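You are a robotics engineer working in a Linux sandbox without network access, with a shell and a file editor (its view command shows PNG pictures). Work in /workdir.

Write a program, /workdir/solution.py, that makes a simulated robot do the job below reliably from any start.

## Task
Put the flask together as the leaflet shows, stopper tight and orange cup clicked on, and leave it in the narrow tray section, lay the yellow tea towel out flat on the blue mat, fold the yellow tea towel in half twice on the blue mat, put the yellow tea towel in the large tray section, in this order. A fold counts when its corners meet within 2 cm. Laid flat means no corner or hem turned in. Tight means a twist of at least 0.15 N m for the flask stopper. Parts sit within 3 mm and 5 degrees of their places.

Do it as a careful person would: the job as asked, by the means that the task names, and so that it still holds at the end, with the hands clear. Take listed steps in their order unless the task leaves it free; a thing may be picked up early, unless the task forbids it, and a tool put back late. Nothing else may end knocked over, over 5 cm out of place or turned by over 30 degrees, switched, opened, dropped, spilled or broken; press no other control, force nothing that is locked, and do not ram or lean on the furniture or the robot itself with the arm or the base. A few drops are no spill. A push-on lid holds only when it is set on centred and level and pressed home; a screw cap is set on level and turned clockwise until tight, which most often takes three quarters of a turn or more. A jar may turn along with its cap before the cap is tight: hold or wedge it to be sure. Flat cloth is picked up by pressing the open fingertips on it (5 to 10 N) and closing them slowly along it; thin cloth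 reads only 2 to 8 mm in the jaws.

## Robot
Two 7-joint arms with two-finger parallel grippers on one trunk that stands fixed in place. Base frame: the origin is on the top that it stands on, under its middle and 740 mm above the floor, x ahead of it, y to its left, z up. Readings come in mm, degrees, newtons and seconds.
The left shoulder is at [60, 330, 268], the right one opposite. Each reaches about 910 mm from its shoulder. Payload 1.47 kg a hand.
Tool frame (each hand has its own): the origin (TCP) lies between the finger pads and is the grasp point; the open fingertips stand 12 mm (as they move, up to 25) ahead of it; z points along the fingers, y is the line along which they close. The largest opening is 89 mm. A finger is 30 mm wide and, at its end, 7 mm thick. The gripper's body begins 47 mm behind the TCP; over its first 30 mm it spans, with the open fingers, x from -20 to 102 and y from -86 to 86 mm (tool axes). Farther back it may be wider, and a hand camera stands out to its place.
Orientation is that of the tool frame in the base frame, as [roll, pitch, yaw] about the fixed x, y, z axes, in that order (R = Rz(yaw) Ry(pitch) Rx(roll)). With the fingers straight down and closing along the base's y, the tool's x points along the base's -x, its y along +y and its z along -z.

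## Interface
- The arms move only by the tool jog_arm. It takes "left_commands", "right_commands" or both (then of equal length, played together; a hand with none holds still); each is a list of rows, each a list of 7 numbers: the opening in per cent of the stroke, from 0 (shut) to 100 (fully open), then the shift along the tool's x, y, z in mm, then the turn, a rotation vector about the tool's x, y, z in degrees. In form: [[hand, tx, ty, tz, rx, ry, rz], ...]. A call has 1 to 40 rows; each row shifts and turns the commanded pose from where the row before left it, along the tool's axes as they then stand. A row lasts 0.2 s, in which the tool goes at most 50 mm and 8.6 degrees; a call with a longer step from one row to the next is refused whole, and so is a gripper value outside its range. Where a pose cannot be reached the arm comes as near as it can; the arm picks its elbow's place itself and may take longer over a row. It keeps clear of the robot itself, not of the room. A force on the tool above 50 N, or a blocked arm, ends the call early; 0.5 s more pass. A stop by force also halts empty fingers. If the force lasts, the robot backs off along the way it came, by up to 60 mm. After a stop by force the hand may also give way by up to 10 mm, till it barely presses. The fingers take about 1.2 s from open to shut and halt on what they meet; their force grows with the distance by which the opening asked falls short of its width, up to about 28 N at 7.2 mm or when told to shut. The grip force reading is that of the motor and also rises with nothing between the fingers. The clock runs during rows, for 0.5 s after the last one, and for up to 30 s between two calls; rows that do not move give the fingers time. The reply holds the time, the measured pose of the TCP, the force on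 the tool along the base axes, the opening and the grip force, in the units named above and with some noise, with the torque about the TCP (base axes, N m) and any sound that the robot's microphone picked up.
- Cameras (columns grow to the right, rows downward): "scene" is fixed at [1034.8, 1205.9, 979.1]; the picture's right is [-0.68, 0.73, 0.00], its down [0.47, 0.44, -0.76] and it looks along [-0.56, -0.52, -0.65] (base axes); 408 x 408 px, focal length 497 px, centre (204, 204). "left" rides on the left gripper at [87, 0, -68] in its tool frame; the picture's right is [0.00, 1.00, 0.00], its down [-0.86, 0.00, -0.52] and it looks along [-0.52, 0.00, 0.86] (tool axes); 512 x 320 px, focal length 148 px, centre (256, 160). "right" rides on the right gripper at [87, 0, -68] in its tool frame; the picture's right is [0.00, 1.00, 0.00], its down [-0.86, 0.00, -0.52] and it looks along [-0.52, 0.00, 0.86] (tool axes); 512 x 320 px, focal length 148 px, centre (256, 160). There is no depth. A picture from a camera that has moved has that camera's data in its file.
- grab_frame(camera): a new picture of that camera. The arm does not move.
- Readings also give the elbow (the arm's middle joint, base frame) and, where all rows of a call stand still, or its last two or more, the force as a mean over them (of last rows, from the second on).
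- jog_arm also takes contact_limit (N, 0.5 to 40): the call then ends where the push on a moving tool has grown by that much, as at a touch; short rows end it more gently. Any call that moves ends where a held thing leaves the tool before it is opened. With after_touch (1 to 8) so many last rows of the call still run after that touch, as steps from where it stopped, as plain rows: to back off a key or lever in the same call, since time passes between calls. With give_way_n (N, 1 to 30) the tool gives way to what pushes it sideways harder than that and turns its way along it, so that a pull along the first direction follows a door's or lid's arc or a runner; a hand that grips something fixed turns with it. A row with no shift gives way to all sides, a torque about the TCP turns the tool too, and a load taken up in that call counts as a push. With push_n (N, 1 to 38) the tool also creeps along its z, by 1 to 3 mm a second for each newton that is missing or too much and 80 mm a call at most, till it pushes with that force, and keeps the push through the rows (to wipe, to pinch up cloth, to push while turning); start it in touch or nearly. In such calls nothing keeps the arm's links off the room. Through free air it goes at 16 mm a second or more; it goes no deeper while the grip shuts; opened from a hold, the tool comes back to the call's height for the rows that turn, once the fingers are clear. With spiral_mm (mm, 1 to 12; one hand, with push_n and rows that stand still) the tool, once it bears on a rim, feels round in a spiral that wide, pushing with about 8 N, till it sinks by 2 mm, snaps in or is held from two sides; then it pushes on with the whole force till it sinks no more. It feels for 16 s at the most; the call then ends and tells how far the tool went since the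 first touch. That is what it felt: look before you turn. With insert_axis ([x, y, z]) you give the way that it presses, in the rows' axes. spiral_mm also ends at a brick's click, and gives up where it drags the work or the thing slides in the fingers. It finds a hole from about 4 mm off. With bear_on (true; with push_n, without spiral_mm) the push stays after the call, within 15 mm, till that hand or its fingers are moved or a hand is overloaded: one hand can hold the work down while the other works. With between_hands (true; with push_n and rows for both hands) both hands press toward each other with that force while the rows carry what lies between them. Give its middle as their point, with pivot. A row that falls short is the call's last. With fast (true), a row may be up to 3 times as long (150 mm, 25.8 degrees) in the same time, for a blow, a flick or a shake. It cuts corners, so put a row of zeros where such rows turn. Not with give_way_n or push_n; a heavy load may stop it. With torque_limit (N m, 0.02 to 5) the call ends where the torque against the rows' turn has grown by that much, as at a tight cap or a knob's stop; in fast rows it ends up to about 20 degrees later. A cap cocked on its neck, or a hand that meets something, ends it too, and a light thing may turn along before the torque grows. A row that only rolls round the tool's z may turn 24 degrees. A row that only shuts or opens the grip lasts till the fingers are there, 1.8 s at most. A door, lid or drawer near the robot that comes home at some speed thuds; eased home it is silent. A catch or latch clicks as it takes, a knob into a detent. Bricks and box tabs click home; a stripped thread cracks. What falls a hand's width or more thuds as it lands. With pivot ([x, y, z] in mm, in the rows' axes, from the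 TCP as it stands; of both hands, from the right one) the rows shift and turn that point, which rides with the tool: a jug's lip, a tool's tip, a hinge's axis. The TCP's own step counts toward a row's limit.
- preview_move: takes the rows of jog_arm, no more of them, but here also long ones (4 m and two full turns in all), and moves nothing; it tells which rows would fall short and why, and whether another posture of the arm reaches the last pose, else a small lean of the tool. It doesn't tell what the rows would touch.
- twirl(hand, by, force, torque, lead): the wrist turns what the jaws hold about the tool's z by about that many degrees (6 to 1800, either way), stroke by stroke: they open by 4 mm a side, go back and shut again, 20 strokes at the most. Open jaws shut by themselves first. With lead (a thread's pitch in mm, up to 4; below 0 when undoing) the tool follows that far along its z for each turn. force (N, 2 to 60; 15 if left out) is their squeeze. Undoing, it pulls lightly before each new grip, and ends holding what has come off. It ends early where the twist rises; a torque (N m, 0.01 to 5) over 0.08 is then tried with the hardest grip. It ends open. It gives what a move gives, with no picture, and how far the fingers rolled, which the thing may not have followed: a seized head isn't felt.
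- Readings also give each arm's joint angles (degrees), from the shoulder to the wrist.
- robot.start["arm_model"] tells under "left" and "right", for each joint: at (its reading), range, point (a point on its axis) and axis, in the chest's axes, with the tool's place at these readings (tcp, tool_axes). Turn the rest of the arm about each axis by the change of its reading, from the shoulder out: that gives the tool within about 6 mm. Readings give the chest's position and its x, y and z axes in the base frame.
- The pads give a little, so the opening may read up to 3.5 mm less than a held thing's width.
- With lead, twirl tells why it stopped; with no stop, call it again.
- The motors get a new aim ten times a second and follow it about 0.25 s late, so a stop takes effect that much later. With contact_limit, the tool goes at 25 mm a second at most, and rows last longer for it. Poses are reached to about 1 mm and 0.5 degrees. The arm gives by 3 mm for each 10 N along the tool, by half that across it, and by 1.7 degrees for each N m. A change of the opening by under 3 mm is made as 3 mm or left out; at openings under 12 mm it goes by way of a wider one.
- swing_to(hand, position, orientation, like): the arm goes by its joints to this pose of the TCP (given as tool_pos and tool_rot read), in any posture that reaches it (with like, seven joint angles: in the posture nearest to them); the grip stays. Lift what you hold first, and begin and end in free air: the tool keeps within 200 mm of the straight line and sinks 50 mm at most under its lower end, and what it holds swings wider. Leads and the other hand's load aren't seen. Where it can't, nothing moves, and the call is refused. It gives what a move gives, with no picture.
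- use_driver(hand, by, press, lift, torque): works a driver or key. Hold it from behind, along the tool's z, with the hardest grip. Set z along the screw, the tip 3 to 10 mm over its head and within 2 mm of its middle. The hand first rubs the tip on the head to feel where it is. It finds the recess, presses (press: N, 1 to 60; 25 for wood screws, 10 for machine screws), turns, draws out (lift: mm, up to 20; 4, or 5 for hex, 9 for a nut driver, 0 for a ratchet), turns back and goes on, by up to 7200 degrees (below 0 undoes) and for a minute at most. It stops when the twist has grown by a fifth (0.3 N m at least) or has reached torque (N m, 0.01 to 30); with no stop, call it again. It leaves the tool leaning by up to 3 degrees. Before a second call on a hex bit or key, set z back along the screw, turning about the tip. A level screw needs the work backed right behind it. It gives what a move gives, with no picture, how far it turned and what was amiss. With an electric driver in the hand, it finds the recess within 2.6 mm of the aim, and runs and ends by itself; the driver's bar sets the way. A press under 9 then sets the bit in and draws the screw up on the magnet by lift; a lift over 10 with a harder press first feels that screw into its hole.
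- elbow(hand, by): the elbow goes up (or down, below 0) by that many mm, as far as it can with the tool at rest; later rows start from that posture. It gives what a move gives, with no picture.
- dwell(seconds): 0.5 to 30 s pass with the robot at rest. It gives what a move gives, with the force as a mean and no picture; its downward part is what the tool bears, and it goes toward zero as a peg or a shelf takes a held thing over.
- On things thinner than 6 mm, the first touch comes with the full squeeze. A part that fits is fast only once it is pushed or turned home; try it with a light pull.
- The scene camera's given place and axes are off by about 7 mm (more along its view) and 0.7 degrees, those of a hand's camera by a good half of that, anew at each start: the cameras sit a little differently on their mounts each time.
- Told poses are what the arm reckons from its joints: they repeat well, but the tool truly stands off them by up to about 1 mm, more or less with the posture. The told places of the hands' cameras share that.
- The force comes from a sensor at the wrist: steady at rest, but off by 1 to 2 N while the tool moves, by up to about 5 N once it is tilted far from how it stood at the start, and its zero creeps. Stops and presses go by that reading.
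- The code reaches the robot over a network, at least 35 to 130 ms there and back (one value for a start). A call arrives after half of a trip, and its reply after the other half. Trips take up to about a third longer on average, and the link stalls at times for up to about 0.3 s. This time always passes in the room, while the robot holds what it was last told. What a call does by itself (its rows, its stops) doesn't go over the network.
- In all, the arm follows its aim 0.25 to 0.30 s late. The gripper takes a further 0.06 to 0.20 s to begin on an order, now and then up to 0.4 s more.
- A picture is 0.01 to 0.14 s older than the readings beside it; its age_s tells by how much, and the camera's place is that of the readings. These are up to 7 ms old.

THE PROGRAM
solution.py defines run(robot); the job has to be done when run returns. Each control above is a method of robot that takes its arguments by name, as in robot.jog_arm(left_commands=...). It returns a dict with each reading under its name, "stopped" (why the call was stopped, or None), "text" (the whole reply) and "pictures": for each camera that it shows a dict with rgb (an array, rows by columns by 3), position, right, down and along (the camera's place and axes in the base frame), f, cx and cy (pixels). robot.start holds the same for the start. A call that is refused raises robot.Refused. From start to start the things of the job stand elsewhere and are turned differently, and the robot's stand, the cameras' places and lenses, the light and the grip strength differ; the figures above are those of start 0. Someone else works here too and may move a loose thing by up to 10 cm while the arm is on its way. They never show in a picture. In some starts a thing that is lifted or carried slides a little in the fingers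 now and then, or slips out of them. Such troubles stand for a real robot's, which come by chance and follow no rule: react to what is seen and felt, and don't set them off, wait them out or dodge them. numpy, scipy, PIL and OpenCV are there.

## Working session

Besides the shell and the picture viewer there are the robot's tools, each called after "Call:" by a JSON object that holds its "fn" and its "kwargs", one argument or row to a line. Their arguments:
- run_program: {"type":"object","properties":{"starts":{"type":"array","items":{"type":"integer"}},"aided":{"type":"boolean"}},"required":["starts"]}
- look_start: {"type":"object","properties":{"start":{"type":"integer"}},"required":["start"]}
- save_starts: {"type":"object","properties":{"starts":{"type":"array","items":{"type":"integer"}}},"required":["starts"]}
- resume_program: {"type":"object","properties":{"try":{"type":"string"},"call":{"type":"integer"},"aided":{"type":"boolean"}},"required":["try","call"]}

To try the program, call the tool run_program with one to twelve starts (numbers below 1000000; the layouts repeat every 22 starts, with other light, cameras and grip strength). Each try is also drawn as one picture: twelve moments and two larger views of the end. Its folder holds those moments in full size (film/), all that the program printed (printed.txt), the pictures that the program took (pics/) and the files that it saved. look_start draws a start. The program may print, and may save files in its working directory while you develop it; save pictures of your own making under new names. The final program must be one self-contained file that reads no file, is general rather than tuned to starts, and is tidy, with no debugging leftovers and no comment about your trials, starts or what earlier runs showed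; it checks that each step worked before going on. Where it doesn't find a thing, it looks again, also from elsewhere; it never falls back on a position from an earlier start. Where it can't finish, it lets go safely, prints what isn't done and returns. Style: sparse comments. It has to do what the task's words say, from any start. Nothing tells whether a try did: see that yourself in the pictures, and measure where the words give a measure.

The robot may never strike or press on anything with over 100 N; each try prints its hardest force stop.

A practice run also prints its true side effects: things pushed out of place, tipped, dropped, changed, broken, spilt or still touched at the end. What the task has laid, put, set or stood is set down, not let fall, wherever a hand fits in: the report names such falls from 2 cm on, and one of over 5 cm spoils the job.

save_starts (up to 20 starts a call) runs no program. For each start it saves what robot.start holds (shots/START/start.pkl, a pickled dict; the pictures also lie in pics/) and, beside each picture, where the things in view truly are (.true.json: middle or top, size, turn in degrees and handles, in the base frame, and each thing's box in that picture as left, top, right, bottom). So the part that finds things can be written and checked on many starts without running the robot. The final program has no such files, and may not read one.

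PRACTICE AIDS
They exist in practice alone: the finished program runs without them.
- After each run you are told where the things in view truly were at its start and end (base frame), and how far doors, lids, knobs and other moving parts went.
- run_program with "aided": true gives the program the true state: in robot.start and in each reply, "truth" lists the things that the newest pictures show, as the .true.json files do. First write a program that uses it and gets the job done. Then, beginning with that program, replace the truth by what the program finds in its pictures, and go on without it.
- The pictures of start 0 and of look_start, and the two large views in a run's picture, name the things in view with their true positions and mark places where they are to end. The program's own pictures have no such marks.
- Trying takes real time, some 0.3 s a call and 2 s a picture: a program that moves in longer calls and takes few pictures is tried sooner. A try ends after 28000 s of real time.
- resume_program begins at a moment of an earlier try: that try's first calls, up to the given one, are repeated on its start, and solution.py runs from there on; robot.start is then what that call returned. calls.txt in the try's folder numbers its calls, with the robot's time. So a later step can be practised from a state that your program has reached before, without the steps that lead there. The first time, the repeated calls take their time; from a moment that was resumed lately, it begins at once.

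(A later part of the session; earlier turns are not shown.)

View /workdir/viz/m.png

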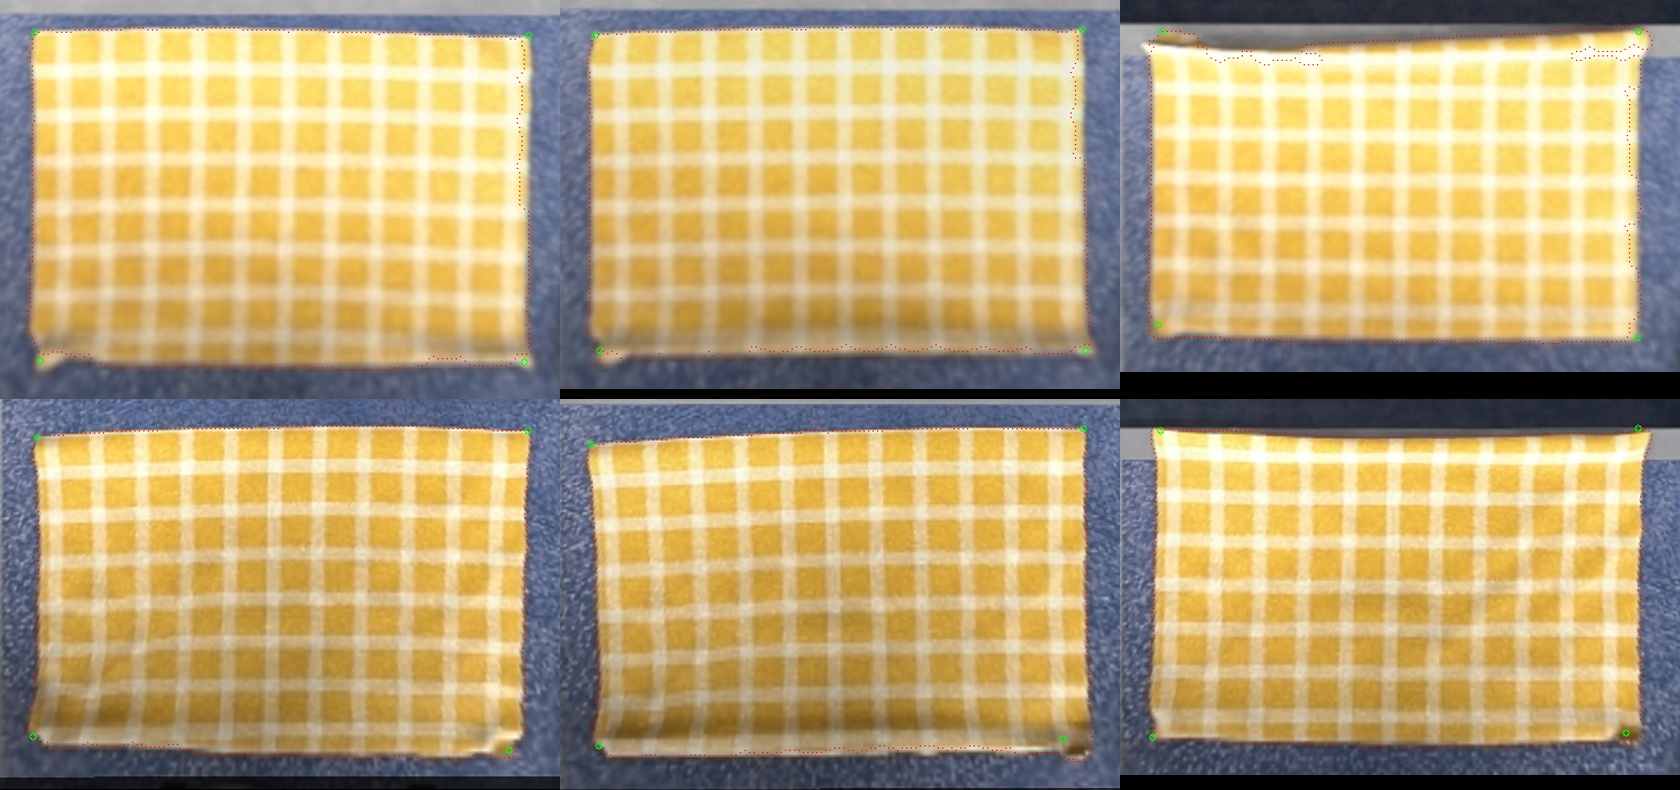

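```bash
cd /workdir; ls; wc -l src/*.py; cat mk.sh
```

```text
crops.py
dev.py
g.sh
last.sh
mk.sh
mock.py
mont.py
old
pics
runs
shots
show.py
solution.py
sp.sh
src
start0
t_cal.py
t_cam.py
t_clear.py
t_col.py
t_k.py
t_k2.py
t_k3.py
t_leaf.py
t_m.py
t_mask.py
t_ov.py
t_parts.py
t_ring.py
t_sh.py
t_tray.py
viz
   62 src/a_head.py
  231 src/b_motion.py
  206 src/c_view.py
  134 src/d_things.py
   63 src/e_cloth.py
   59 src/f_bench.py
  228 src/g_flask.py
  321 src/h_towel.py
   13 src/r_main.py
   39 src/x1.py
   31 src/x2.py
   29 src/x3.py
   79 src/z_dev.py
 1495 total
#!/bin/bash
# usage: mk.sh files...   (dev build)
cd /workdir/src; cat a_head.py b_motion.py c_view.py d_things.py e_cloth.py f_bench.py g_flask.py $(ls h_towel.py 2>/dev/null) z_dev.py "$@" > ../solution.py
rm -rf /workdir/viz/claim*; cd ..; python3 -c "import solution"; rm -f trace.txt
```

```bash
cd /workdir; cat src/a_head.py src/b_motion.py src/c_view.py
```

```text
"""Assemble a flask, then spread, fold and stow a tea towel, with two arms."""
from itertools import product
from typing import Callable, NamedTuple

import cv2
import numpy as np
from scipy import ndimage, optimize
from scipy.spatial.transform import Rotation

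BOTH = LEFT, RIGHT = 'left', 'right'
UP = np.array([0.0, 0.0, 1.0])


class Trouble(Exception):
    pass


# ---------------------------------------------------------------- geometry

def unit(v):
    v = np.asarray(v, float)
    return v / (np.linalg.norm(v) + 1e-12)


def dist(a, b):
    return float(np.linalg.norm(np.asarray(a, float) - np.asarray(b, float)))


def at(xy, z):
    return np.array([xy[0], xy[1], z], float)


def heading(v):
    return float(np.degrees(np.arctan2(v[1], v[0])))


def direction(angle):
    return np.array([np.cos(np.radians(angle)), np.sin(np.radians(angle))])


def wrap(angle, period=360.0):
    return (angle + period / 2) % period - period / 2


def turn(rotvec):
    return Rotation.from_rotvec(rotvec, degrees=True).as_matrix()


def rotvec(matrix):
    return Rotation.from_matrix(matrix).as_rotvec(degrees=True)


def frame(z, x):
    z = unit(z)
    x = unit(np.asarray(x, float) - z * np.dot(x, z))
    return np.column_stack([x, np.cross(z, x), z])


def down(yaw, lean=0.0, toward=0.0):
    """Fingers down, camera on the side `yaw`, tips leaning by `lean` to the side `toward`."""
    return turn(at(direction(toward - 90), 0) * lean) @ frame(-UP, at(direction(yaw), 0))


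# ---------------------------------------------------------------- arms

ELBOW_LIMIT = -105      # the elbows keep ahead of this x, clear of the window
LEANS = range(-40, 41, 8)


class Chain:
    """Kinematics of one arm in the base frame."""

    def __init__(self, model, chest):
        self.zero = np.array(model['at'], float)
        self.range = np.array(model['range'], float)
        self.points = np.array(model['point'], float) + chest
        self.axes = np.array([unit(a) for a in model['axis']])
        self.tcp = np.array(model['tcp'], float) + chest
        self.tool = Rotation.from_matrix(np.array(model['tool_axes'], float).T).as_matrix()
        self.base = self.points[0, :2]
        self.sense = np.sign(self.axes[0, 2])

    def forward(self, q):
        rot, shift = np.eye(3), np.zeros(3)
        points, axes = [], []
        steps = Rotation.from_rotvec(self.axes * (q - self.zero)[:, None], degrees=True).as_matrix()
        for point, axis, step in zip(self.points, self.axes, steps):
            points.append(rot @ point + shift)
            axes.append(rot @ axis)
            shift = shift + rot @ (point - step @ point)
            rot = rot @ step
        return rot @ self.tcp + shift, rot @ self.tool, np.array(points), np.array(axes)

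    def inverse(self, pos, rot):
        """Joint angles for a pose with the elbow up, or None when it is not within easy reach."""
        wrist = pos - 200 * rot[:, 2]
        q = np.array([self.sense * heading(wrist[:2] - self.base), 0, 0, 110, 0, 70, 0], float)
        free = [0, 1, 3, 4, 5, 6]
        for count in range(60):
            p, r, points, axes = self.forward(q)
            if count == 0:
                x = r.T @ rot[:, 0]
                q[6] = heading(x) * np.sign(axes[6] @ r[:, 2])
                continue
            error = np.r_[pos - p, 200 * np.radians(rotvec(rot @ r.T))]
            if np.linalg.norm(error) < 0.5:
                q[6] = wrap(q[6])
                inside = (q > self.range[:, 0] + 6) & (q < self.range[:, 1] - 6)
                return q if inside.all() and q[3] > 30 and points[3, 0] > ELBOW_LIMIT else None
            jac = np.vstack([np.cross(axes, p - points).T, 200 * axes.T])[:, free]
            step = np.degrees(np.linalg.solve(jac.T @ jac + 100 * np.eye(6), jac.T @ error))
            q[free] += step * min(1.0, 20 / np.abs(step).max())
        return None

    def roll_between(self, q0, q1):
        rots = [self.forward(q0 + (q1 - q0) * s)[1] for s in np.linspace(0, 1, 9)]
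        return sum(rotvec(a.T @ b)[2] for a, b in zip(rots, rots[1:]))


class Arms:
    """Moves the hands to poses given in the base frame."""

    def __init__(self, robot):
        self.robot = robot
        self.state = robot.start
        chest = np.array(robot.start['chest position'], float)
        self.chain = {h: Chain(robot.start['arm_model'][h], chest) for h in (LEFT, RIGHT)} \
            if 'arm_model' in robot.start else load_chains()
        self.grip = {h: self.percent(self.width(h)) if self.width(h) > 9 else 0.0 for h in (LEFT, RIGHT)}
        self.aim = {h: (self.pos(h), self.rot(h)) for h in (LEFT, RIGHT)}

    def pos(self, hand):
        return np.array(self.state[hand + '_tool_pos'], float)

    def rot(self, hand):
        return Rotation.from_euler('xyz', self.state[hand + '_tool_rot'], degrees=True).as_matrix()

    def joints(self, hand):
        return np.array(self.state[hand + '_joint angles'], float)

    def width(self, hand):
        return float(self.state[hand + '_grip_width'])

    def force(self, hand):
        return np.array(self.state[hand + '_force'], float)

    def outward(self, hand, xy):
        return heading(np.asarray(xy)[:2] - self.chain[hand].base)

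    @staticmethod
    def percent(width):
        return float(np.clip(width / 0.89, 0, 100))

    def call(self, name, aims=None, **args):
        """Call the robot, and keep track of the poses that the next rows start from."""
        self.state = getattr(self.robot, name)(**args)
        trace(self, name, args)
        for hand, aim in (aims or {}).items():
            near = aim and dist(aim[0], self.pos(hand)) < 3 and np.abs(rotvec(aim[1].T @ self.rot(hand))).max() < 2
            self.aim[hand] = aim if near and not self.state['stopped'] else (self.pos(hand), self.rot(hand))
        return self.state

    def jog(self, rows, aims=None, **options):
        commands = {h + '_commands': [[float(v) for v in row] for row in r] for h, r in rows.items()}
        return self.call('jog_arm', aims or dict.fromkeys(rows), **commands, **options)

    def still(self, hand, count=1):
        return [[self.grip[hand], 0, 0, 0, 0, 0, 0]] * count

    def set_grip(self, widths):
        for hand, width in widths.items():
            self.grip[hand] = self.percent(width)
        return self.jog({h: self.still(h) for h in widths}, {h: self.aim[h] for h in widths})

    def leg(self, hand, start, goal, joints, around):
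        """A function from 0..1 to poses, the number of rows it needs, and the joints at its end."""
        (p0, r0), (p1, r1) = start, goal
        chain = self.chain[hand]
        swing = np.cross(UP, r0.T @ r1[:, 2])
        swing = unit(swing) * np.degrees(np.arctan2(np.linalg.norm(swing), r0[:, 2] @ r1[:, 2]))
        roll = rotvec((r0 @ turn(swing)).T @ r1)[2]
        if around or abs(roll) > 20:
            end = chain.inverse(p1, r1)
            if end is not None:
                roll += 360 * round((chain.roll_between(joints, end) - roll) / 360)
                joints = end
        a, b = p0[:2] - chain.base, p1[:2] - chain.base

        def pose(s):
            p = p0 + (p1 - p0) * s
            if around:
                radius = np.linalg.norm(a) * (1 - s) + np.linalg.norm(b) * s
                p[:2] = chain.base + radius * direction(heading(a) * (1 - s) + heading(b) * s)
            return p, r0 @ turn(swing * s) @ turn(UP * roll * s)

        marks = [pose(s)[0] for s in np.linspace(0, 1, 9)]
        length = 8 * max(dist(u, v) for u, v in zip(marks, marks[1:]))
        return pose, length, np.hypot(np.linalg.norm(swing), roll), joints

    def move(self, ways, step=45.0, around=False, hold=0, **options):
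        """Lead each hand through its list of (position, orientation); the hands keep in step."""
        poses = {h: [self.aim[h]] for h in ways}
        joints = {h: self.joints(h) for h in ways}
        for goals in zip(*ways.values()):
            legs, count = {}, 1
            for hand, (p, r) in zip(ways, goals):
                start = poses[hand][-1]
                goal = np.asarray(p, float), start[1] if r is None else r
                legs[hand], length, angle, joints[hand] = self.leg(hand, start, goal, joints[hand], around)
                count = max(count, int(np.ceil(length / step)), int(np.ceil(angle / 8.2)))
            for hand in ways:
                poses[hand] += [legs[hand](i / count) for i in range(1, count + 1)]
        rows = {h: [[self.grip[h], *(r0.T @ (p1 - p0)), *rotvec(r0.T @ r1)]
                    for (p0, r0), (p1, r1) in zip(way, way[1:])] + self.still(h, hold)
                for h, way in poses.items()}
        for first in range(0, len(rows[next(iter(rows))]), 40):
            aims = {h: way[:first + 41][-1] for h, way in poses.items()}
            self.jog({h: r[first:first + 40] for h, r in rows.items()}, aims, **options)
            if self.state['stopped']:
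                return False
        return all(dist(self.pos(h), poses[h][-1][0]) < 8 for h in ways)

    def go(self, hand, pos, rot=None, **options):
        return self.move({hand: [(pos, rot)]}, **options)

    def rise(self, hand, z):
        if self.pos(hand)[2] < z - 3:
            self.go(hand, at(self.aim[hand][0], z))

    def swing(self, hand, pos, rot):
        """Go by the joints to a pose, ending with the elbow up."""
        pos = np.asarray(pos, float)
        like = self.chain[hand].inverse(pos, rot)
        if like is None:
            raise Trouble(f'the {hand} hand does not reach {pos.round()}')
        pitch = -np.arcsin(np.clip(rot[2, 0], -1, 1))
        yaw = np.arctan2(rot[1, 0], rot[0, 0]) if np.hypot(*rot[:2, 0]) > 1e-6 else 0.0
        rest = (turn(UP * np.degrees(yaw)) @ turn([0, np.degrees(pitch), 0])).T @ rot
        angles = np.degrees([np.arctan2(rest[2, 1], rest[1, 1]), pitch, yaw])
        self.call('swing_to', {hand: (pos, rot)}, hand=hand, position=pos.tolist(), orientation=angles.tolist(),
                  like=like.tolist())

    def tidy(self, hand):
        """Bring a drifted elbow back up."""
        if abs(self.joints(hand)[2]) > 25 or self.state[hand + '_elbow'][0] < ELBOW_LIMIT:
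            self.call('elbow', {hand: self.aim[hand]}, hand=hand, by=150)

    def travel(self, hand, pos, rot, over):
        """Go to a pose, crossing the table no lower than `over`."""
        if dist(self.pos(hand)[:2], pos[:2]) < 20:
            over = 0
        self.rise(hand, over)
        self.swing(hand, at(pos, max(over, pos[2])), rot)
        if over > pos[2]:
            self.go(hand, pos, hold=1)

    def reach(self, hand, tips, yaw, twists=(0,)):
        """A pose with the shut fingertips at a point, closing level, leaning as little as the reach allows."""
        for lean, twist in sorted(product(LEANS, twists), key=lambda c: 2 * abs(c[0]) + abs(c[1])):
            pose = tips_at(tips, down(yaw + twist, lean, yaw + twist))
            if self.chain[hand].inverse(*pose) is not None:
                return pose
        raise Trouble(f'the {hand} hand does not reach {np.round(tips)}')

    def shift(self, hands, *steps, **options):
        """Move hands by steps from where they truly are, which after a push is not where they were sent."""
        self.move({h: [(self.pos(h) + s, None) for s in np.cumsum(steps, axis=0)] for h in hands}, **options)
        self.aim.update({h: (self.pos(h), self.rot(h)) for h in hands})

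    def feel(self, hand, z, limit=3, step=5):
        """Go straight down to z, or to the first touch; tell whether there was one."""
        self.go(hand, at(self.aim[hand][0], z), step=step, contact_limit=limit)
        return bool(self.state['stopped'])

    def push(self, hand, force, **options):
        return self.jog({hand: self.still(hand, 5)}, push_n=force, **options)

    def tips(self, hand):
        return self.pos(hand) + self.rot(hand)[:, 2] * fingers(self.width(hand))

    def picture(self, camera):
        reply = self.robot.grab_frame(camera=camera)
        record(self, camera, reply)
        return reply['pictures'][camera]


def fingers(width):
    """How far the fingertips stand ahead of the TCP at an opening."""
    return float(np.interp(width, [25, 40, 58, 75, 89], [25, 24, 21, 17, 12]))


def tips_at(point, rot):
    return np.asarray(point, float) - rot[:, 2] * fingers(0), rot


# ---------------------------------------------------------------- pictures

class Lens:
    """What has been learnt about one hand camera: its mounting error and its colour cast."""

    def __init__(self):
        self.mount = np.zeros(6)
        self.gain = np.ones(3)


class View:
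    """A picture with its pinhole camera."""

    def __init__(self, picture, lens):
        self.lens = lens
        self.rgb = np.asarray(picture['rgb'], np.float32)
        self.told_origin = np.array(picture['position'], float)
        self.told_axes = np.array([picture['right'], picture['down'], picture['along']], float)
        self.f = float(picture['f'])
        self.centre = np.array([picture['cx'], picture['cy']], float) - 0.5

    def pose(self):
        return self.told_origin + self.lens.mount[:3] @ self.told_axes, turn(self.lens.mount[3:]) @ self.told_axes

    def project(self, points):
        origin, axes = self.pose()
        local = (np.asarray(points, float) - origin) @ axes.T
        return self.centre + self.f * local[..., :2] / np.maximum(local[..., 2:], 1e-3)

    def on_plane(self, pixels, z):
        origin, axes = self.pose()
        flat = (np.asarray(pixels, float) - self.centre) / self.f
        ray = np.concatenate([flat, np.ones_like(flat[..., :1])], -1) @ axes
        return origin + ray * (z - origin[2]) / ray[..., 2:]

    def sample(self, points):
        """Balanced colours at a 2-d array of points, and which points are seen past the gripper."""
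        pixels = self.project(points).astype(np.float32)
        colours = cv2.remap(self.rgb, pixels[..., 0], pixels[..., 1], cv2.INTER_LINEAR,
                            borderMode=cv2.BORDER_REPLICATE)
        across, below = np.moveaxis(np.abs(pixels - (self.centre[0], 0)), -1, 0)
        slope = (below - self.centre[1]) / self.f
        gripper = (slope > 0.11) & (across / self.f < 0.42 + 1.15 * slope)
        seen = (across < self.centre[0] - 1) & (pixels[..., 1] > 1) & (slope < 0.72) & ~gripper
        return (colours + 6) * self.lens.gain, seen


class Grid:
    """A level raster of points in the base frame."""

    def __init__(self, low, high, cell):
        self.low, self.cell = np.array(low[:2], float), cell
        self.xy = np.stack(np.meshgrid(*[np.arange(a, b, cell) for a, b in zip(self.low, high)], indexing='ij'), -1)

    def points(self, z):
        return np.dstack([self.xy, np.full(self.xy.shape[:2], float(z))])

    def place(self, index):
        return self.low + self.cell * np.asarray(index, float)

    def within(self, xy, radius):
        return np.linalg.norm(self.xy - np.asarray(xy)[:2], axis=-1) < radius

    def outline(self, mask):
        """The boundary of the largest patch of a mask, in mm."""
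        contours = cv2.findContours(mask.astype(np.uint8), cv2.RETR_EXTERNAL, cv2.CHAIN_APPROX_NONE)[0]
        if not contours:
            return np.zeros((0, 2))
        return self.place(max(contours, key=cv2.contourArea)[:, 0, ::-1])


TABLE = Grid((60, -60), (540, 980), 2.0)


def chroma(colours):
    """Red over blue and red over green, as logarithms."""
    logs = np.log(colours)
    return logs[..., 0] - logs[..., 2], logs[..., 0] - logs[..., 1]


def disc(radius):
    return cv2.getStructuringElement(cv2.MORPH_ELLIPSE, (2 * radius + 1, 2 * radius + 1))


def morph(mask, operation, radius):
    return cv2.morphologyEx(mask.astype(np.uint8), operation, disc(radius)) > 0


class Box:
    """A rectangle on the table; its first side runs nearest to the x axis."""

    def __init__(self, centre, size, yaw):
        self.centre, self.size, self.yaw = np.array(centre, float), np.array(size, float), float(yaw)
        self.axes = np.array([direction(yaw), direction(yaw + 90)])

    @classmethod
    def around(cls, points):
        centre, size, yaw = cv2.minAreaRect(np.asarray(points, np.float32))
        quarters = round(yaw / 90)
        return cls(centre, size[::-1] if quarters % 2 else size, yaw - 90 * quarters)

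    def local(self, xy):
        return (np.asarray(xy)[..., :2] - self.centre) @ self.axes.T

    def world(self, local):
        return self.centre + np.asarray(local, float) @ self.axes

    def outside(self, xy):
        return np.max(np.abs(self.local(xy)) - self.size / 2, axis=-1)

    def corner(self, signs):
        return self.world(self.size / 2 * signs)


def balance(views):
    """Set the camera's gains so that the commonest near-grey, the table top, comes out grey."""
    tints = []
    for view in views:
        colours, seen = view.sample(TABLE.points(0))
        tints.append(np.dstack(chroma(cv2.blur(colours, (5, 5))))[seen])
    counts, warm, red = np.histogram2d(*np.concatenate(tints).T, bins=60, range=[(-0.3, 0.3)] * 2)
    i, j = np.unravel_index(np.argmax(ndimage.gaussian_filter(counts, 1.5)), counts.shape)
    gain = np.array([0, red[j] + 0.005, warm[i] + 0.005])
    views[0].lens.gain *= np.exp(gain - gain.mean())


def vote(views, test, z=0, grid=TABLE):
    """For each cell, the share of the views seeing it whose colour there passes a test."""
    passed, seen_by = 0, 0
    for view in views:
        colours, seen = view.sample(grid.points(z))
        passed = passed + (seen & test(*chroma(cv2.blur(colours, (3, 3)))))
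        seen_by = seen_by + seen
    return passed / np.maximum(seen_by, 1)


def is_blue(warm, red):
    return (warm < -0.15) & (warm < red - 0.08)


def is_yellow(warm, red):
    return (warm > 0.55) & (red < 0.42 * warm) & (red > 0)


def rough_mat(views):
    mask = morph((vote(views, is_blue) > 0.4) | (vote(views, is_yellow) > 0.3), cv2.MORPH_CLOSE, 5)
    outline = TABLE.outline(morph(mask & (TABLE.xy[..., 0] < 490), cv2.MORPH_OPEN, 20))
    if len(outline) < 400:
        raise Trouble('the mat is not in sight')
    return Box.around(outline)


def mat_edges(view, mat, reach):
    """Pixels where blue meets grey along the mat's sides, each with its axis and side."""
    found = []
    steps = np.linspace(-reach, reach, 41)
    for axis, side in ((0, 1), (0, -1), (1, 1), (1, -1)):
        along = np.arange(-mat.size[1 - axis] / 2 + 15, mat.size[1 - axis] / 2 - 15, 2.0)
        local = np.zeros((len(along), len(steps), 2))
        local[..., axis] = side * (mat.size[axis] / 2 + steps)
        local[..., 1 - axis] = along[:, None]
        points = np.dstack([mat.world(local), np.ones(local.shape[:2])])
        colours, seen = view.sample(points)
        colours = ndimage.uniform_filter1d(colours, 7, axis=0)
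        warm, red = chroma(colours)
        for row in range(3, len(along) - 3, 5):
            inner, outer = np.median(warm[row, :8]), np.median(warm[row, -8:])
            if not seen[row].all() or inner > -0.25 or abs(outer) > 0.1 or np.abs(red[row, -8:]).max() > 0.1:
                continue
            if warm[row].max() > 0.15 or np.ptp(np.log(colours[row, -8:, 1])) > 0.2:
                continue
            level = colours[row, :, 2] - colours[row, :, 0]
            step = np.argmin(np.convolve(level, [1] * 4 + [-1] * 4, 'valid')[4:-4]) + 8
            high, low = level[step - 8:step - 4].mean(), level[step + 4:step + 8].mean()
            if high - low > 6:
                place = step - 4.5 + np.sum((level[step - 4:step + 4] - low) / (high - low))
                point = points[row, 0] + (points[row, 1] - points[row, 0]) * place
                found.append([*view.project(point), axis, side])
    return np.array(found).reshape(-1, 4)


def calibrate(views, mat, learn_mat):
    """Fit the camera's mounting, and the mat if asked, so that the mat's sides agree in all views."""
    lens = views[0].lens
    for reach in (30, 14, 10):
        edges = [mat_edges(view, mat, reach) for view in views]
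        known = np.r_[mat.centre, mat.size, mat.yaw]

        def misfit(guess):
            lens.mount = guess[:6]
            box = Box(guess[6:8], guess[8:10], guess[10])
            errors = [guess[:3] / 8, guess[3:6] / 0.8, (guess[6:] - known) * (0.02 if learn_mat else 50)]
            for view, found in zip(views, edges):
                points = view.on_plane(found[:, :2], 1)
                axis = found[:, 2].astype(int)
                gap = box.local(points)[np.arange(len(axis)), axis] * found[:, 3] - box.size[axis] / 2
                errors.append(gap * 300 / np.linalg.norm(points - view.told_origin, axis=1))
            return np.concatenate(errors)

        fit = optimize.least_squares(misfit, np.r_[lens.mount, known], loss='soft_l1', f_scale=0.7, diff_step=None)
        lens.mount = fit.x[:6]
        mat = Box(fit.x[6:8], fit.x[8:10], fit.x[10])
        log('calib', reach, [len(e) for e in edges], lens.mount.round(2), fit.x[6:].round(1), np.median(np.abs(fit.fun)).round(2))
    return mat
```

```bash
cd /workdir; cat src/h_towel.py
```

```text
# ---------------------------------------------------------------- the towel

TOWEL = np.array([292.0, 434.0])
FRINGE = 3.0        # silhouettes come out this much too large on each side
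SIDE = {LEFT: 1, RIGHT: -1}
TWISTS = range(-90, 91, 15)
ROUNDS = 2
STRIP, PACKET = TOWEL / (2, 1), TOWEL / 2
CORNERS = list(product((-1, 1), repeat=2))


class Grasp(NamedTuple):
    pose: tuple
    opening: float
    sweep: np.ndarray = np.zeros(3)     # how far the hand goes while it shuts


class TowelWork:
    """Spreads, folds and stows the towel."""

    def __init__(self, bench):
        self.bench, self.arms, self.mat = bench, bench.arms, bench.mat
        self.middle = self.mat.centre[1] + 8
        self.far = self.mat.corner((1, 0))[0]

    def see(self, pos, z=3):
        """The towel's silhouette from a place, or failing that from higher up."""
        for higher in (0, 80, 160):
            self.arms.travel(LEFT, np.add(pos, (0, 0, higher), dtype=float), down(0), over=130)
            try:
                shape = Shape(self.bench.look(LEFT), self.mat, z)
                tw()
                log('box', shape.box.centre.round(), shape.box.size.round(), round(shape.box.yaw), round(shape.area / TOWEL.prod(), 3), [round(shape.gap(s)) for s in product((-1, 1), repeat=2)])
                return shape
            except Trouble:
                continue
        raise Trouble('the towel is not in sight')

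    def overview(self):
        return self.see((345, self.middle, 330))

    def holds(self, *hands):
        return all(0.5 < self.arms.width(h) < 28 for h in hands)

    def pinch(self, grasps, force=7, rows=3):
        """Press the open fingertips on the cloth and shut them along it."""
        arms = self.arms
        for hand, grasp in grasps.items():
            arms.grip[hand] = arms.percent(grasp.opening)
        arms.move({h: [(g.pose[0] + UP * 20, g.pose[1])] for h, g in grasps.items()}, hold=3)
        arms.move({h: [g.pose] for h, g in grasps.items()}, step=5, contact_limit=4)
        arms.jog({h: arms.still(h, 5) for h in grasps}, push_n=force)
        shutting = {}
        for hand, grasp in grasps.items():
            x, y, _ = grasp.pose[1].T @ grasp.sweep / rows
            shutting[hand] = [[g, x, y, 0, 0, 0, 0] for g in np.linspace(arms.grip[hand], 7, rows + 1)[1:]] + [[0] * 7]
            arms.grip[hand] = 0.0
        arms.jog(shutting, push_n=force)
        arms.shift(grasps, UP * 25, step=15, hold=2)
        log('pinch', [(h, arms.tips(h).round(), arms.width(h), near_corner(arms.tips(h)[:2])) for h in grasps])

    def take(self, spots):
        """Pinch up the top layer; spots gives each hand a (point, way to go deeper in, yaw)."""
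        for extra in (0, 8, 16):
            try:
                grasps = {h: Grasp(self.arms.reach(h, at(xy + extra * inward, 6), yaw, TWISTS), 44 + extra)
                          for h, (xy, inward, yaw) in spots.items() if not (extra and self.holds(h))}
            except Trouble:
                break
            for hand, grasp in grasps.items():
                self.arms.travel(hand, grasp.pose[0] + UP * 70, grasp.pose[1], over=130)
            self.pinch(grasps)
            if self.holds(*spots):
                return True
        self.put_down()
        return False

    def take_corners(self, shape, corners):
        """Take one corner, or two with the fingers closing across the line between them."""
        spots = {}
        for hand, corner in corners.items():
            inward = shape.inward(corner)
            line = heading(corners[LEFT] - corners[RIGHT]) if len(corners) > 1 else inward
            outward = self.arms.outward(hand, corner)
            yaw = line if len(corners) > 1 else outward + wrap(line - outward, 180)
            spots[hand] = corner + 28 * direction(inward), direction(inward), yaw
        return self.take(spots)

    def release(self, hands, away=(0, 0), opening=40):
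        self.arms.set_grip(dict.fromkeys(hands, opening))
        self.arms.shift(hands, at(away, 12), UP * 85, step=30)
        if RIGHT in hands:
            self.bench.park()

    def put_down(self):
        """Lower the shut hands and let go."""
        arms = self.arms
        shut = [h for h in BOTH if arms.grip[h] == 0]
        if shut:
            arms.move({h: [(at(np.minimum(arms.pos(h)[:2], (self.far, np.inf)), 60), None)] for h in shut}, 10,
                      contact_limit=6)
            self.release(shut)

    def lead(self, marks, span, middle=None, step=30, **options):
        """Lead both hands, a span apart across the table, through marks of (x, height)."""
        middle = self.middle if middle is None else middle
        self.arms.move({h: [self.arms.reach(h, (x, middle + side * span / 2, z), 90) for x, z in marks]
                        for h, side in SIDE.items()}, step, **options)
        for hand in BOTH:
            self.arms.tidy(hand)

    def span(self):
        return dist(self.arms.tips(LEFT)[:2], self.arms.tips(RIGHT)[:2])

    def stretch(self, x, most, middle=None):
        """Lift both held corners and draw them apart until the cloth is taut; gives the span."""
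        arms = self.arms
        span = min(self.span(), most) - 15
        arms.shift(BOTH, UP * 70)
        self.lead([(x, 300)], span, middle, hold=1)
        arms.move({h: [(arms.aim[h][0] + (0, side * (most - span) / 2, 0), None)] for h, side in SIDE.items()},
                  step=3.5, contact_limit=2)
        log('span', span, self.span(), arms.state['stopped'] is not None, arms.width(LEFT), arms.width(RIGHT))
        return self.span() - 4

    def lay(self, way):
        """Hang the towel from its held hem and lay it down, going away from the robot (1) or toward it (-1)."""
        span = self.stretch(self.far - 67 - 90 * (way > 0), 415)
        if way > 0:
            marks = [(-320, 300), (-316, 245), (-200, 170), (-70, 70), (-20, 25), (2, 14)]
        else:
            marks = [(73, 300), (73, 200), (-17, 130), (-167, 50), (-247, 20), (-287, 14)]
        self.lead([(self.far + marks[0][0], marks[0][1])], span, hold=3)
        self.lead([(self.far + x, z) for x, z in marks[1:]], span, step=25)
        self.release(BOTH, (10 * way, 0))

    def string_out(self):
        """Hang the towel from the left hand and draw it out across the mat; gives the way it went."""
        arms = self.arms
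        start, end = np.array([self.far, self.middle - 280]), np.array([self.far - 245, self.middle + 215])
        yaw = heading(start - end)
        arms.shift([LEFT], UP * 80)
        arms.swing(LEFT, *arms.reach(LEFT, (self.far - 65, np.clip(arms.pos(LEFT)[1], 200, 450), 470), yaw))
        marks = [(0, 470), (0.25, 405), (0.7, 145), (0.8, 90), (0.9, 40), (1, 16)]
        arms.move({LEFT: [arms.reach(LEFT, at(start + (end - start) * s, z), yaw) for s, z in marks]}, 35)
        self.release([LEFT])
        return unit(end - start)

    def take_diagonal(self, shape):
        """The end that trails behind a dragged cloth is a corner, and opposite a dragged corner."""
        tail = shape.farthest(shape.centre)
        for _ in range(5):
            if not self.take_corners(shape, {LEFT: tail}):
                shape = self.overview()
                tail = shape.farthest(tail)
                continue
            way = self.string_out()
            shape = self.overview()
            head = shape.extreme(way)
            tail = shape.farthest(head)
            log('length', dist(head, tail), near_corner(head), near_corner(tail))
            if dist(head, tail) > 465 and tail[0] < self.far + 25:
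                return self.take_corners(shape, {LEFT: head, RIGHT: tail})
        return False

    def take_long_hem(self):
        """Lay down the held diagonal, so that the other corners trail, and take both ends of a long hem."""
        span = self.stretch(self.far, 505, self.middle + 20)
        marks = [(13, 250), (-47, 210), (-187, 65), (-242, 16)]
        self.lead([(self.far + x, z) for x, z in marks], span, self.middle + 20)
        self.release(BOTH)
        shape = self.overview()
        left, right = shape.extreme((-0.5, 1)), shape.extreme((-0.5, -1))
        flaps = [c for c in shape.corners() if self.far - 140 < c[0] < self.far + 35]
        hems = [(left, c) for c in flaps] + [(c, right) for c in flaps]
        hems = [hem for hem in hems if 370 < dist(*hem) < 465 and hem[1][1] < 290]
        log('flaps', [(c, round(dist(c, left)), round(dist(c, right)), near_corner(c)) for c in flaps])
        if not hems:
            return False
        return self.take_corners(shape, dict(zip(BOTH, min(hems, key=lambda hem: abs(dist(*hem) - TOWEL[1])))))

    def retrieve(self):
        """Bring the towel back to the mat from the tray."""
        tray = self.bench.tray
        shape = self.see(at(tray.world((LARGE_AT, -80)), 300), 15)
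        free = (tray.outside(TABLE.xy) > 35) | (large_section(tray).outside(TABLE.xy) < -35)
        free &= ~TABLE.within(tray.world((NARROW_AT, 0)), 140)
        spot = peak(TABLE, ndimage.distance_transform_edt(shape.mask) * free)[0]
        if self.take({LEFT: (spot, np.zeros(2), 0)}):
            self.string_out()

    def lies_as(self, shape, size, slack, gap):
        """Whether the towel lies on the mat as a rectangle of this size."""
        return (np.abs(shape.box.size - size - 2 * FRINGE).max() < slack and shape.area > 0.95 * size.prod()
                and max(shape.gap(c) for c in CORNERS) < gap and abs(shape.box.yaw) < 10
                and max(self.mat.outside(shape.corner(c)) for c in CORNERS) < 2)

    def spread(self):
        """Lay the towel out flat; the hem that trails comes out smooth, so the two long hems take turns."""
        way, lays, in_a_row = 1, 0, 0
        for _ in range(12):
            shape = self.overview()
            if self.lies_as(shape, TOWEL, 16, 12 + min(lays // 2, 4)):
                log('FLAT')
                return shape
            nearly = shape.area > 0.7 * TOWEL.prod() and abs(shape.box.yaw) < 25
            if self.bench.tray.outside(shape.outline).min() < 15:
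                self.retrieve()
                continue
            if nearly and shape.box.size[1] > (370 if in_a_row < 2 else 430) and in_a_row < 6:
                way, in_a_row = -way, in_a_row + 1
                held = self.take_corners(shape, {h: shape.corner((way, side)) for h, side in SIDE.items()})
                lays += 1
            else:
                way, in_a_row = 1, 0
                held = self.take_diagonal(shape) and self.take_long_hem()
            if held:
                log('LAY', way)
                self.lay(way)
        raise Trouble('the towel could not be laid out flat')

    def fold_lengthwise(self, flat):
        """Lift the towel by its middle line, let the halves hang together, and draw it back over the table's edge."""
        log('STAGE fold1')
        box = flat.box
        if not self.take({h: (box.world((0, side * (box.size[1] / 2 - 22))), -side * box.axes[1], 90 + box.yaw)
                          for h, side in SIDE.items()}):
            return None
        span = self.span()
        self.lead([(box.centre[0], 160)], span, box.centre[1], step=25, hold=2)
        if not self.holds(*BOTH):
            return None
        self.lead([(self.far + 73, 160)], span + 4, step=25, hold=10)
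        self.lead([(self.far + x, z) for x, z in [(73, 90), (-17, 55), (-119, 20), (-162, 8)]], span + 4, step=20)
        self.release(BOTH, (-15, 0), opening=30)
        strip = self.overview()
        return strip if self.lies_as(strip, STRIP, 22, 30) else None

    def take_edge(self, edge, outward, bite, lean):
        """One finger stands on the cloth while the other sweeps all its layers up against it."""
        opening = bite + 14
        rot = down(wrap(heading(outward) + 90, 180), -lean, heading(outward))
        grasp = Grasp(tips_at(at(edge + outward * (opening / 2 - bite), 8), rot), opening,
                      at(-outward * (opening - 6) / 2, 0))
        self.arms.travel(LEFT, grasp.pose[0] + UP * 50, rot, over=110)
        self.pinch({LEFT: grasp}, 8, rows=6)
        return self.holds(LEFT)

    def draw(self, origin, way, marks, step=25, yaw=None):
        """Lead the left hand, closing along a line, through marks of (distance along it, height)."""
        rot = down(wrap(heading(way) + 90, 180) if yaw is None else yaw)
        self.arms.move({LEFT: [tips_at(at(origin + way * along, z), rot) for along, z in marks]}, step, hold=1)
        return self.holds(LEFT)

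    def end_of(self, box, side, z):
        """The two corners at one end of the folded towel, from close by."""
        shape = self.see(at(box.corner((0, side)) - (20, 20 * side), 210), z)
        return [shape.extreme(np.array([s, side]) @ box.axes) - FRINGE * side * box.axes[1] for s in (-1, 1)]

    def fold_across(self, strip):
        """Lay the strip's right end on its left end, open corner on open corner."""
        log('STAGE fold2')
        (across, along), bite = strip.box.axes, 46
        goal = self.end_of(strip.box, 1, 6)[1]
        near, far = self.end_of(strip.box, -1, 6)
        edge = (near + far) / 2
        if not self.take_edge(edge, -along, bite, 5):
            return None
        goal = goal + across * ((edge - far) @ across) - along * ((edge - far) @ along)
        log('note', near, far, goal)
        self.draw(goal, along, [(-340, 90), (-284, 130)])
        self.bench.look(LEFT); tw()
        if not self.draw(goal, along, [(-230, 170), (-125, 110), (-70, 55)]):
            return None
        self.draw(goal, along, [(5 - bite, 16)], 20)
        self.arms.set_grip({LEFT: 36})
        self.bench.look(LEFT); tw()
        self.draw(goal, along, [(-25, 20), (18, 20), (28, 50), (10, 100)], 12)
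        packet = self.see(at(goal - along * 105 - (20, 0), 240), 10)
        return packet if self.lies_as(packet, PACKET, 20, 25) else None

    def stow(self, packet):
        """Lift the folded towel by its crease and lay it along the large section, its open end trailing."""
        log('STAGE stow')
        self.bench.check_tray()
        tray, bite = self.bench.tray, 74
        packet = self.see(at(packet.box.corner((0, -1)) + (-20, 35), 210), 10)
        along = packet.box.axes[1]
        edge = packet.box.corner((0, -1)) + along * FRINGE
        if not self.take_edge(edge, -along, bite, 9):
            return False
        if not self.draw(edge, along, [(120, 100), (160, 170), (160, 235)]):
            return False
        self.bench.look(LEFT); tw()
        line, yaw = (tray.centre, tray.axes[0]), tray.yaw + 90
        self.draw(*line, [(10, 235)], 30, yaw)
        self.draw(*line, [(-56, 200), (-56, 175)], 20, yaw)
        self.bench.look(LEFT); tw()
        self.draw(*line, [(-50, 152), (-22, 126), (28, 62), (88, 24)], 20, yaw)
        self.bench.look(LEFT); tw()
        self.release([LEFT], opening=50)
        packet = self.see(at(tray.world((LARGE_AT, 0)) - (20, 0), 260), 18)
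        log('note outside', large_section(tray).outside(packet.outline).max())
        return (large_section(tray).outside(packet.outline).max() < 12
                and np.abs(packet.box.size - PACKET[::-1] - 2 * FRINGE).max() < 28)

    def run(self):
        for _ in range(ROUNDS):
            try:
                log('STAGE spread')
                strip = self.fold_lengthwise(self.spread())
                packet = strip and self.fold_across(strip)
                if packet and self.stow(packet):
                    return
            except self.arms.robot.Refused as why:
                log('note refused', why)
            finally:
                self.put_down()
        raise Trouble('the towel is not folded and in the tray')
```

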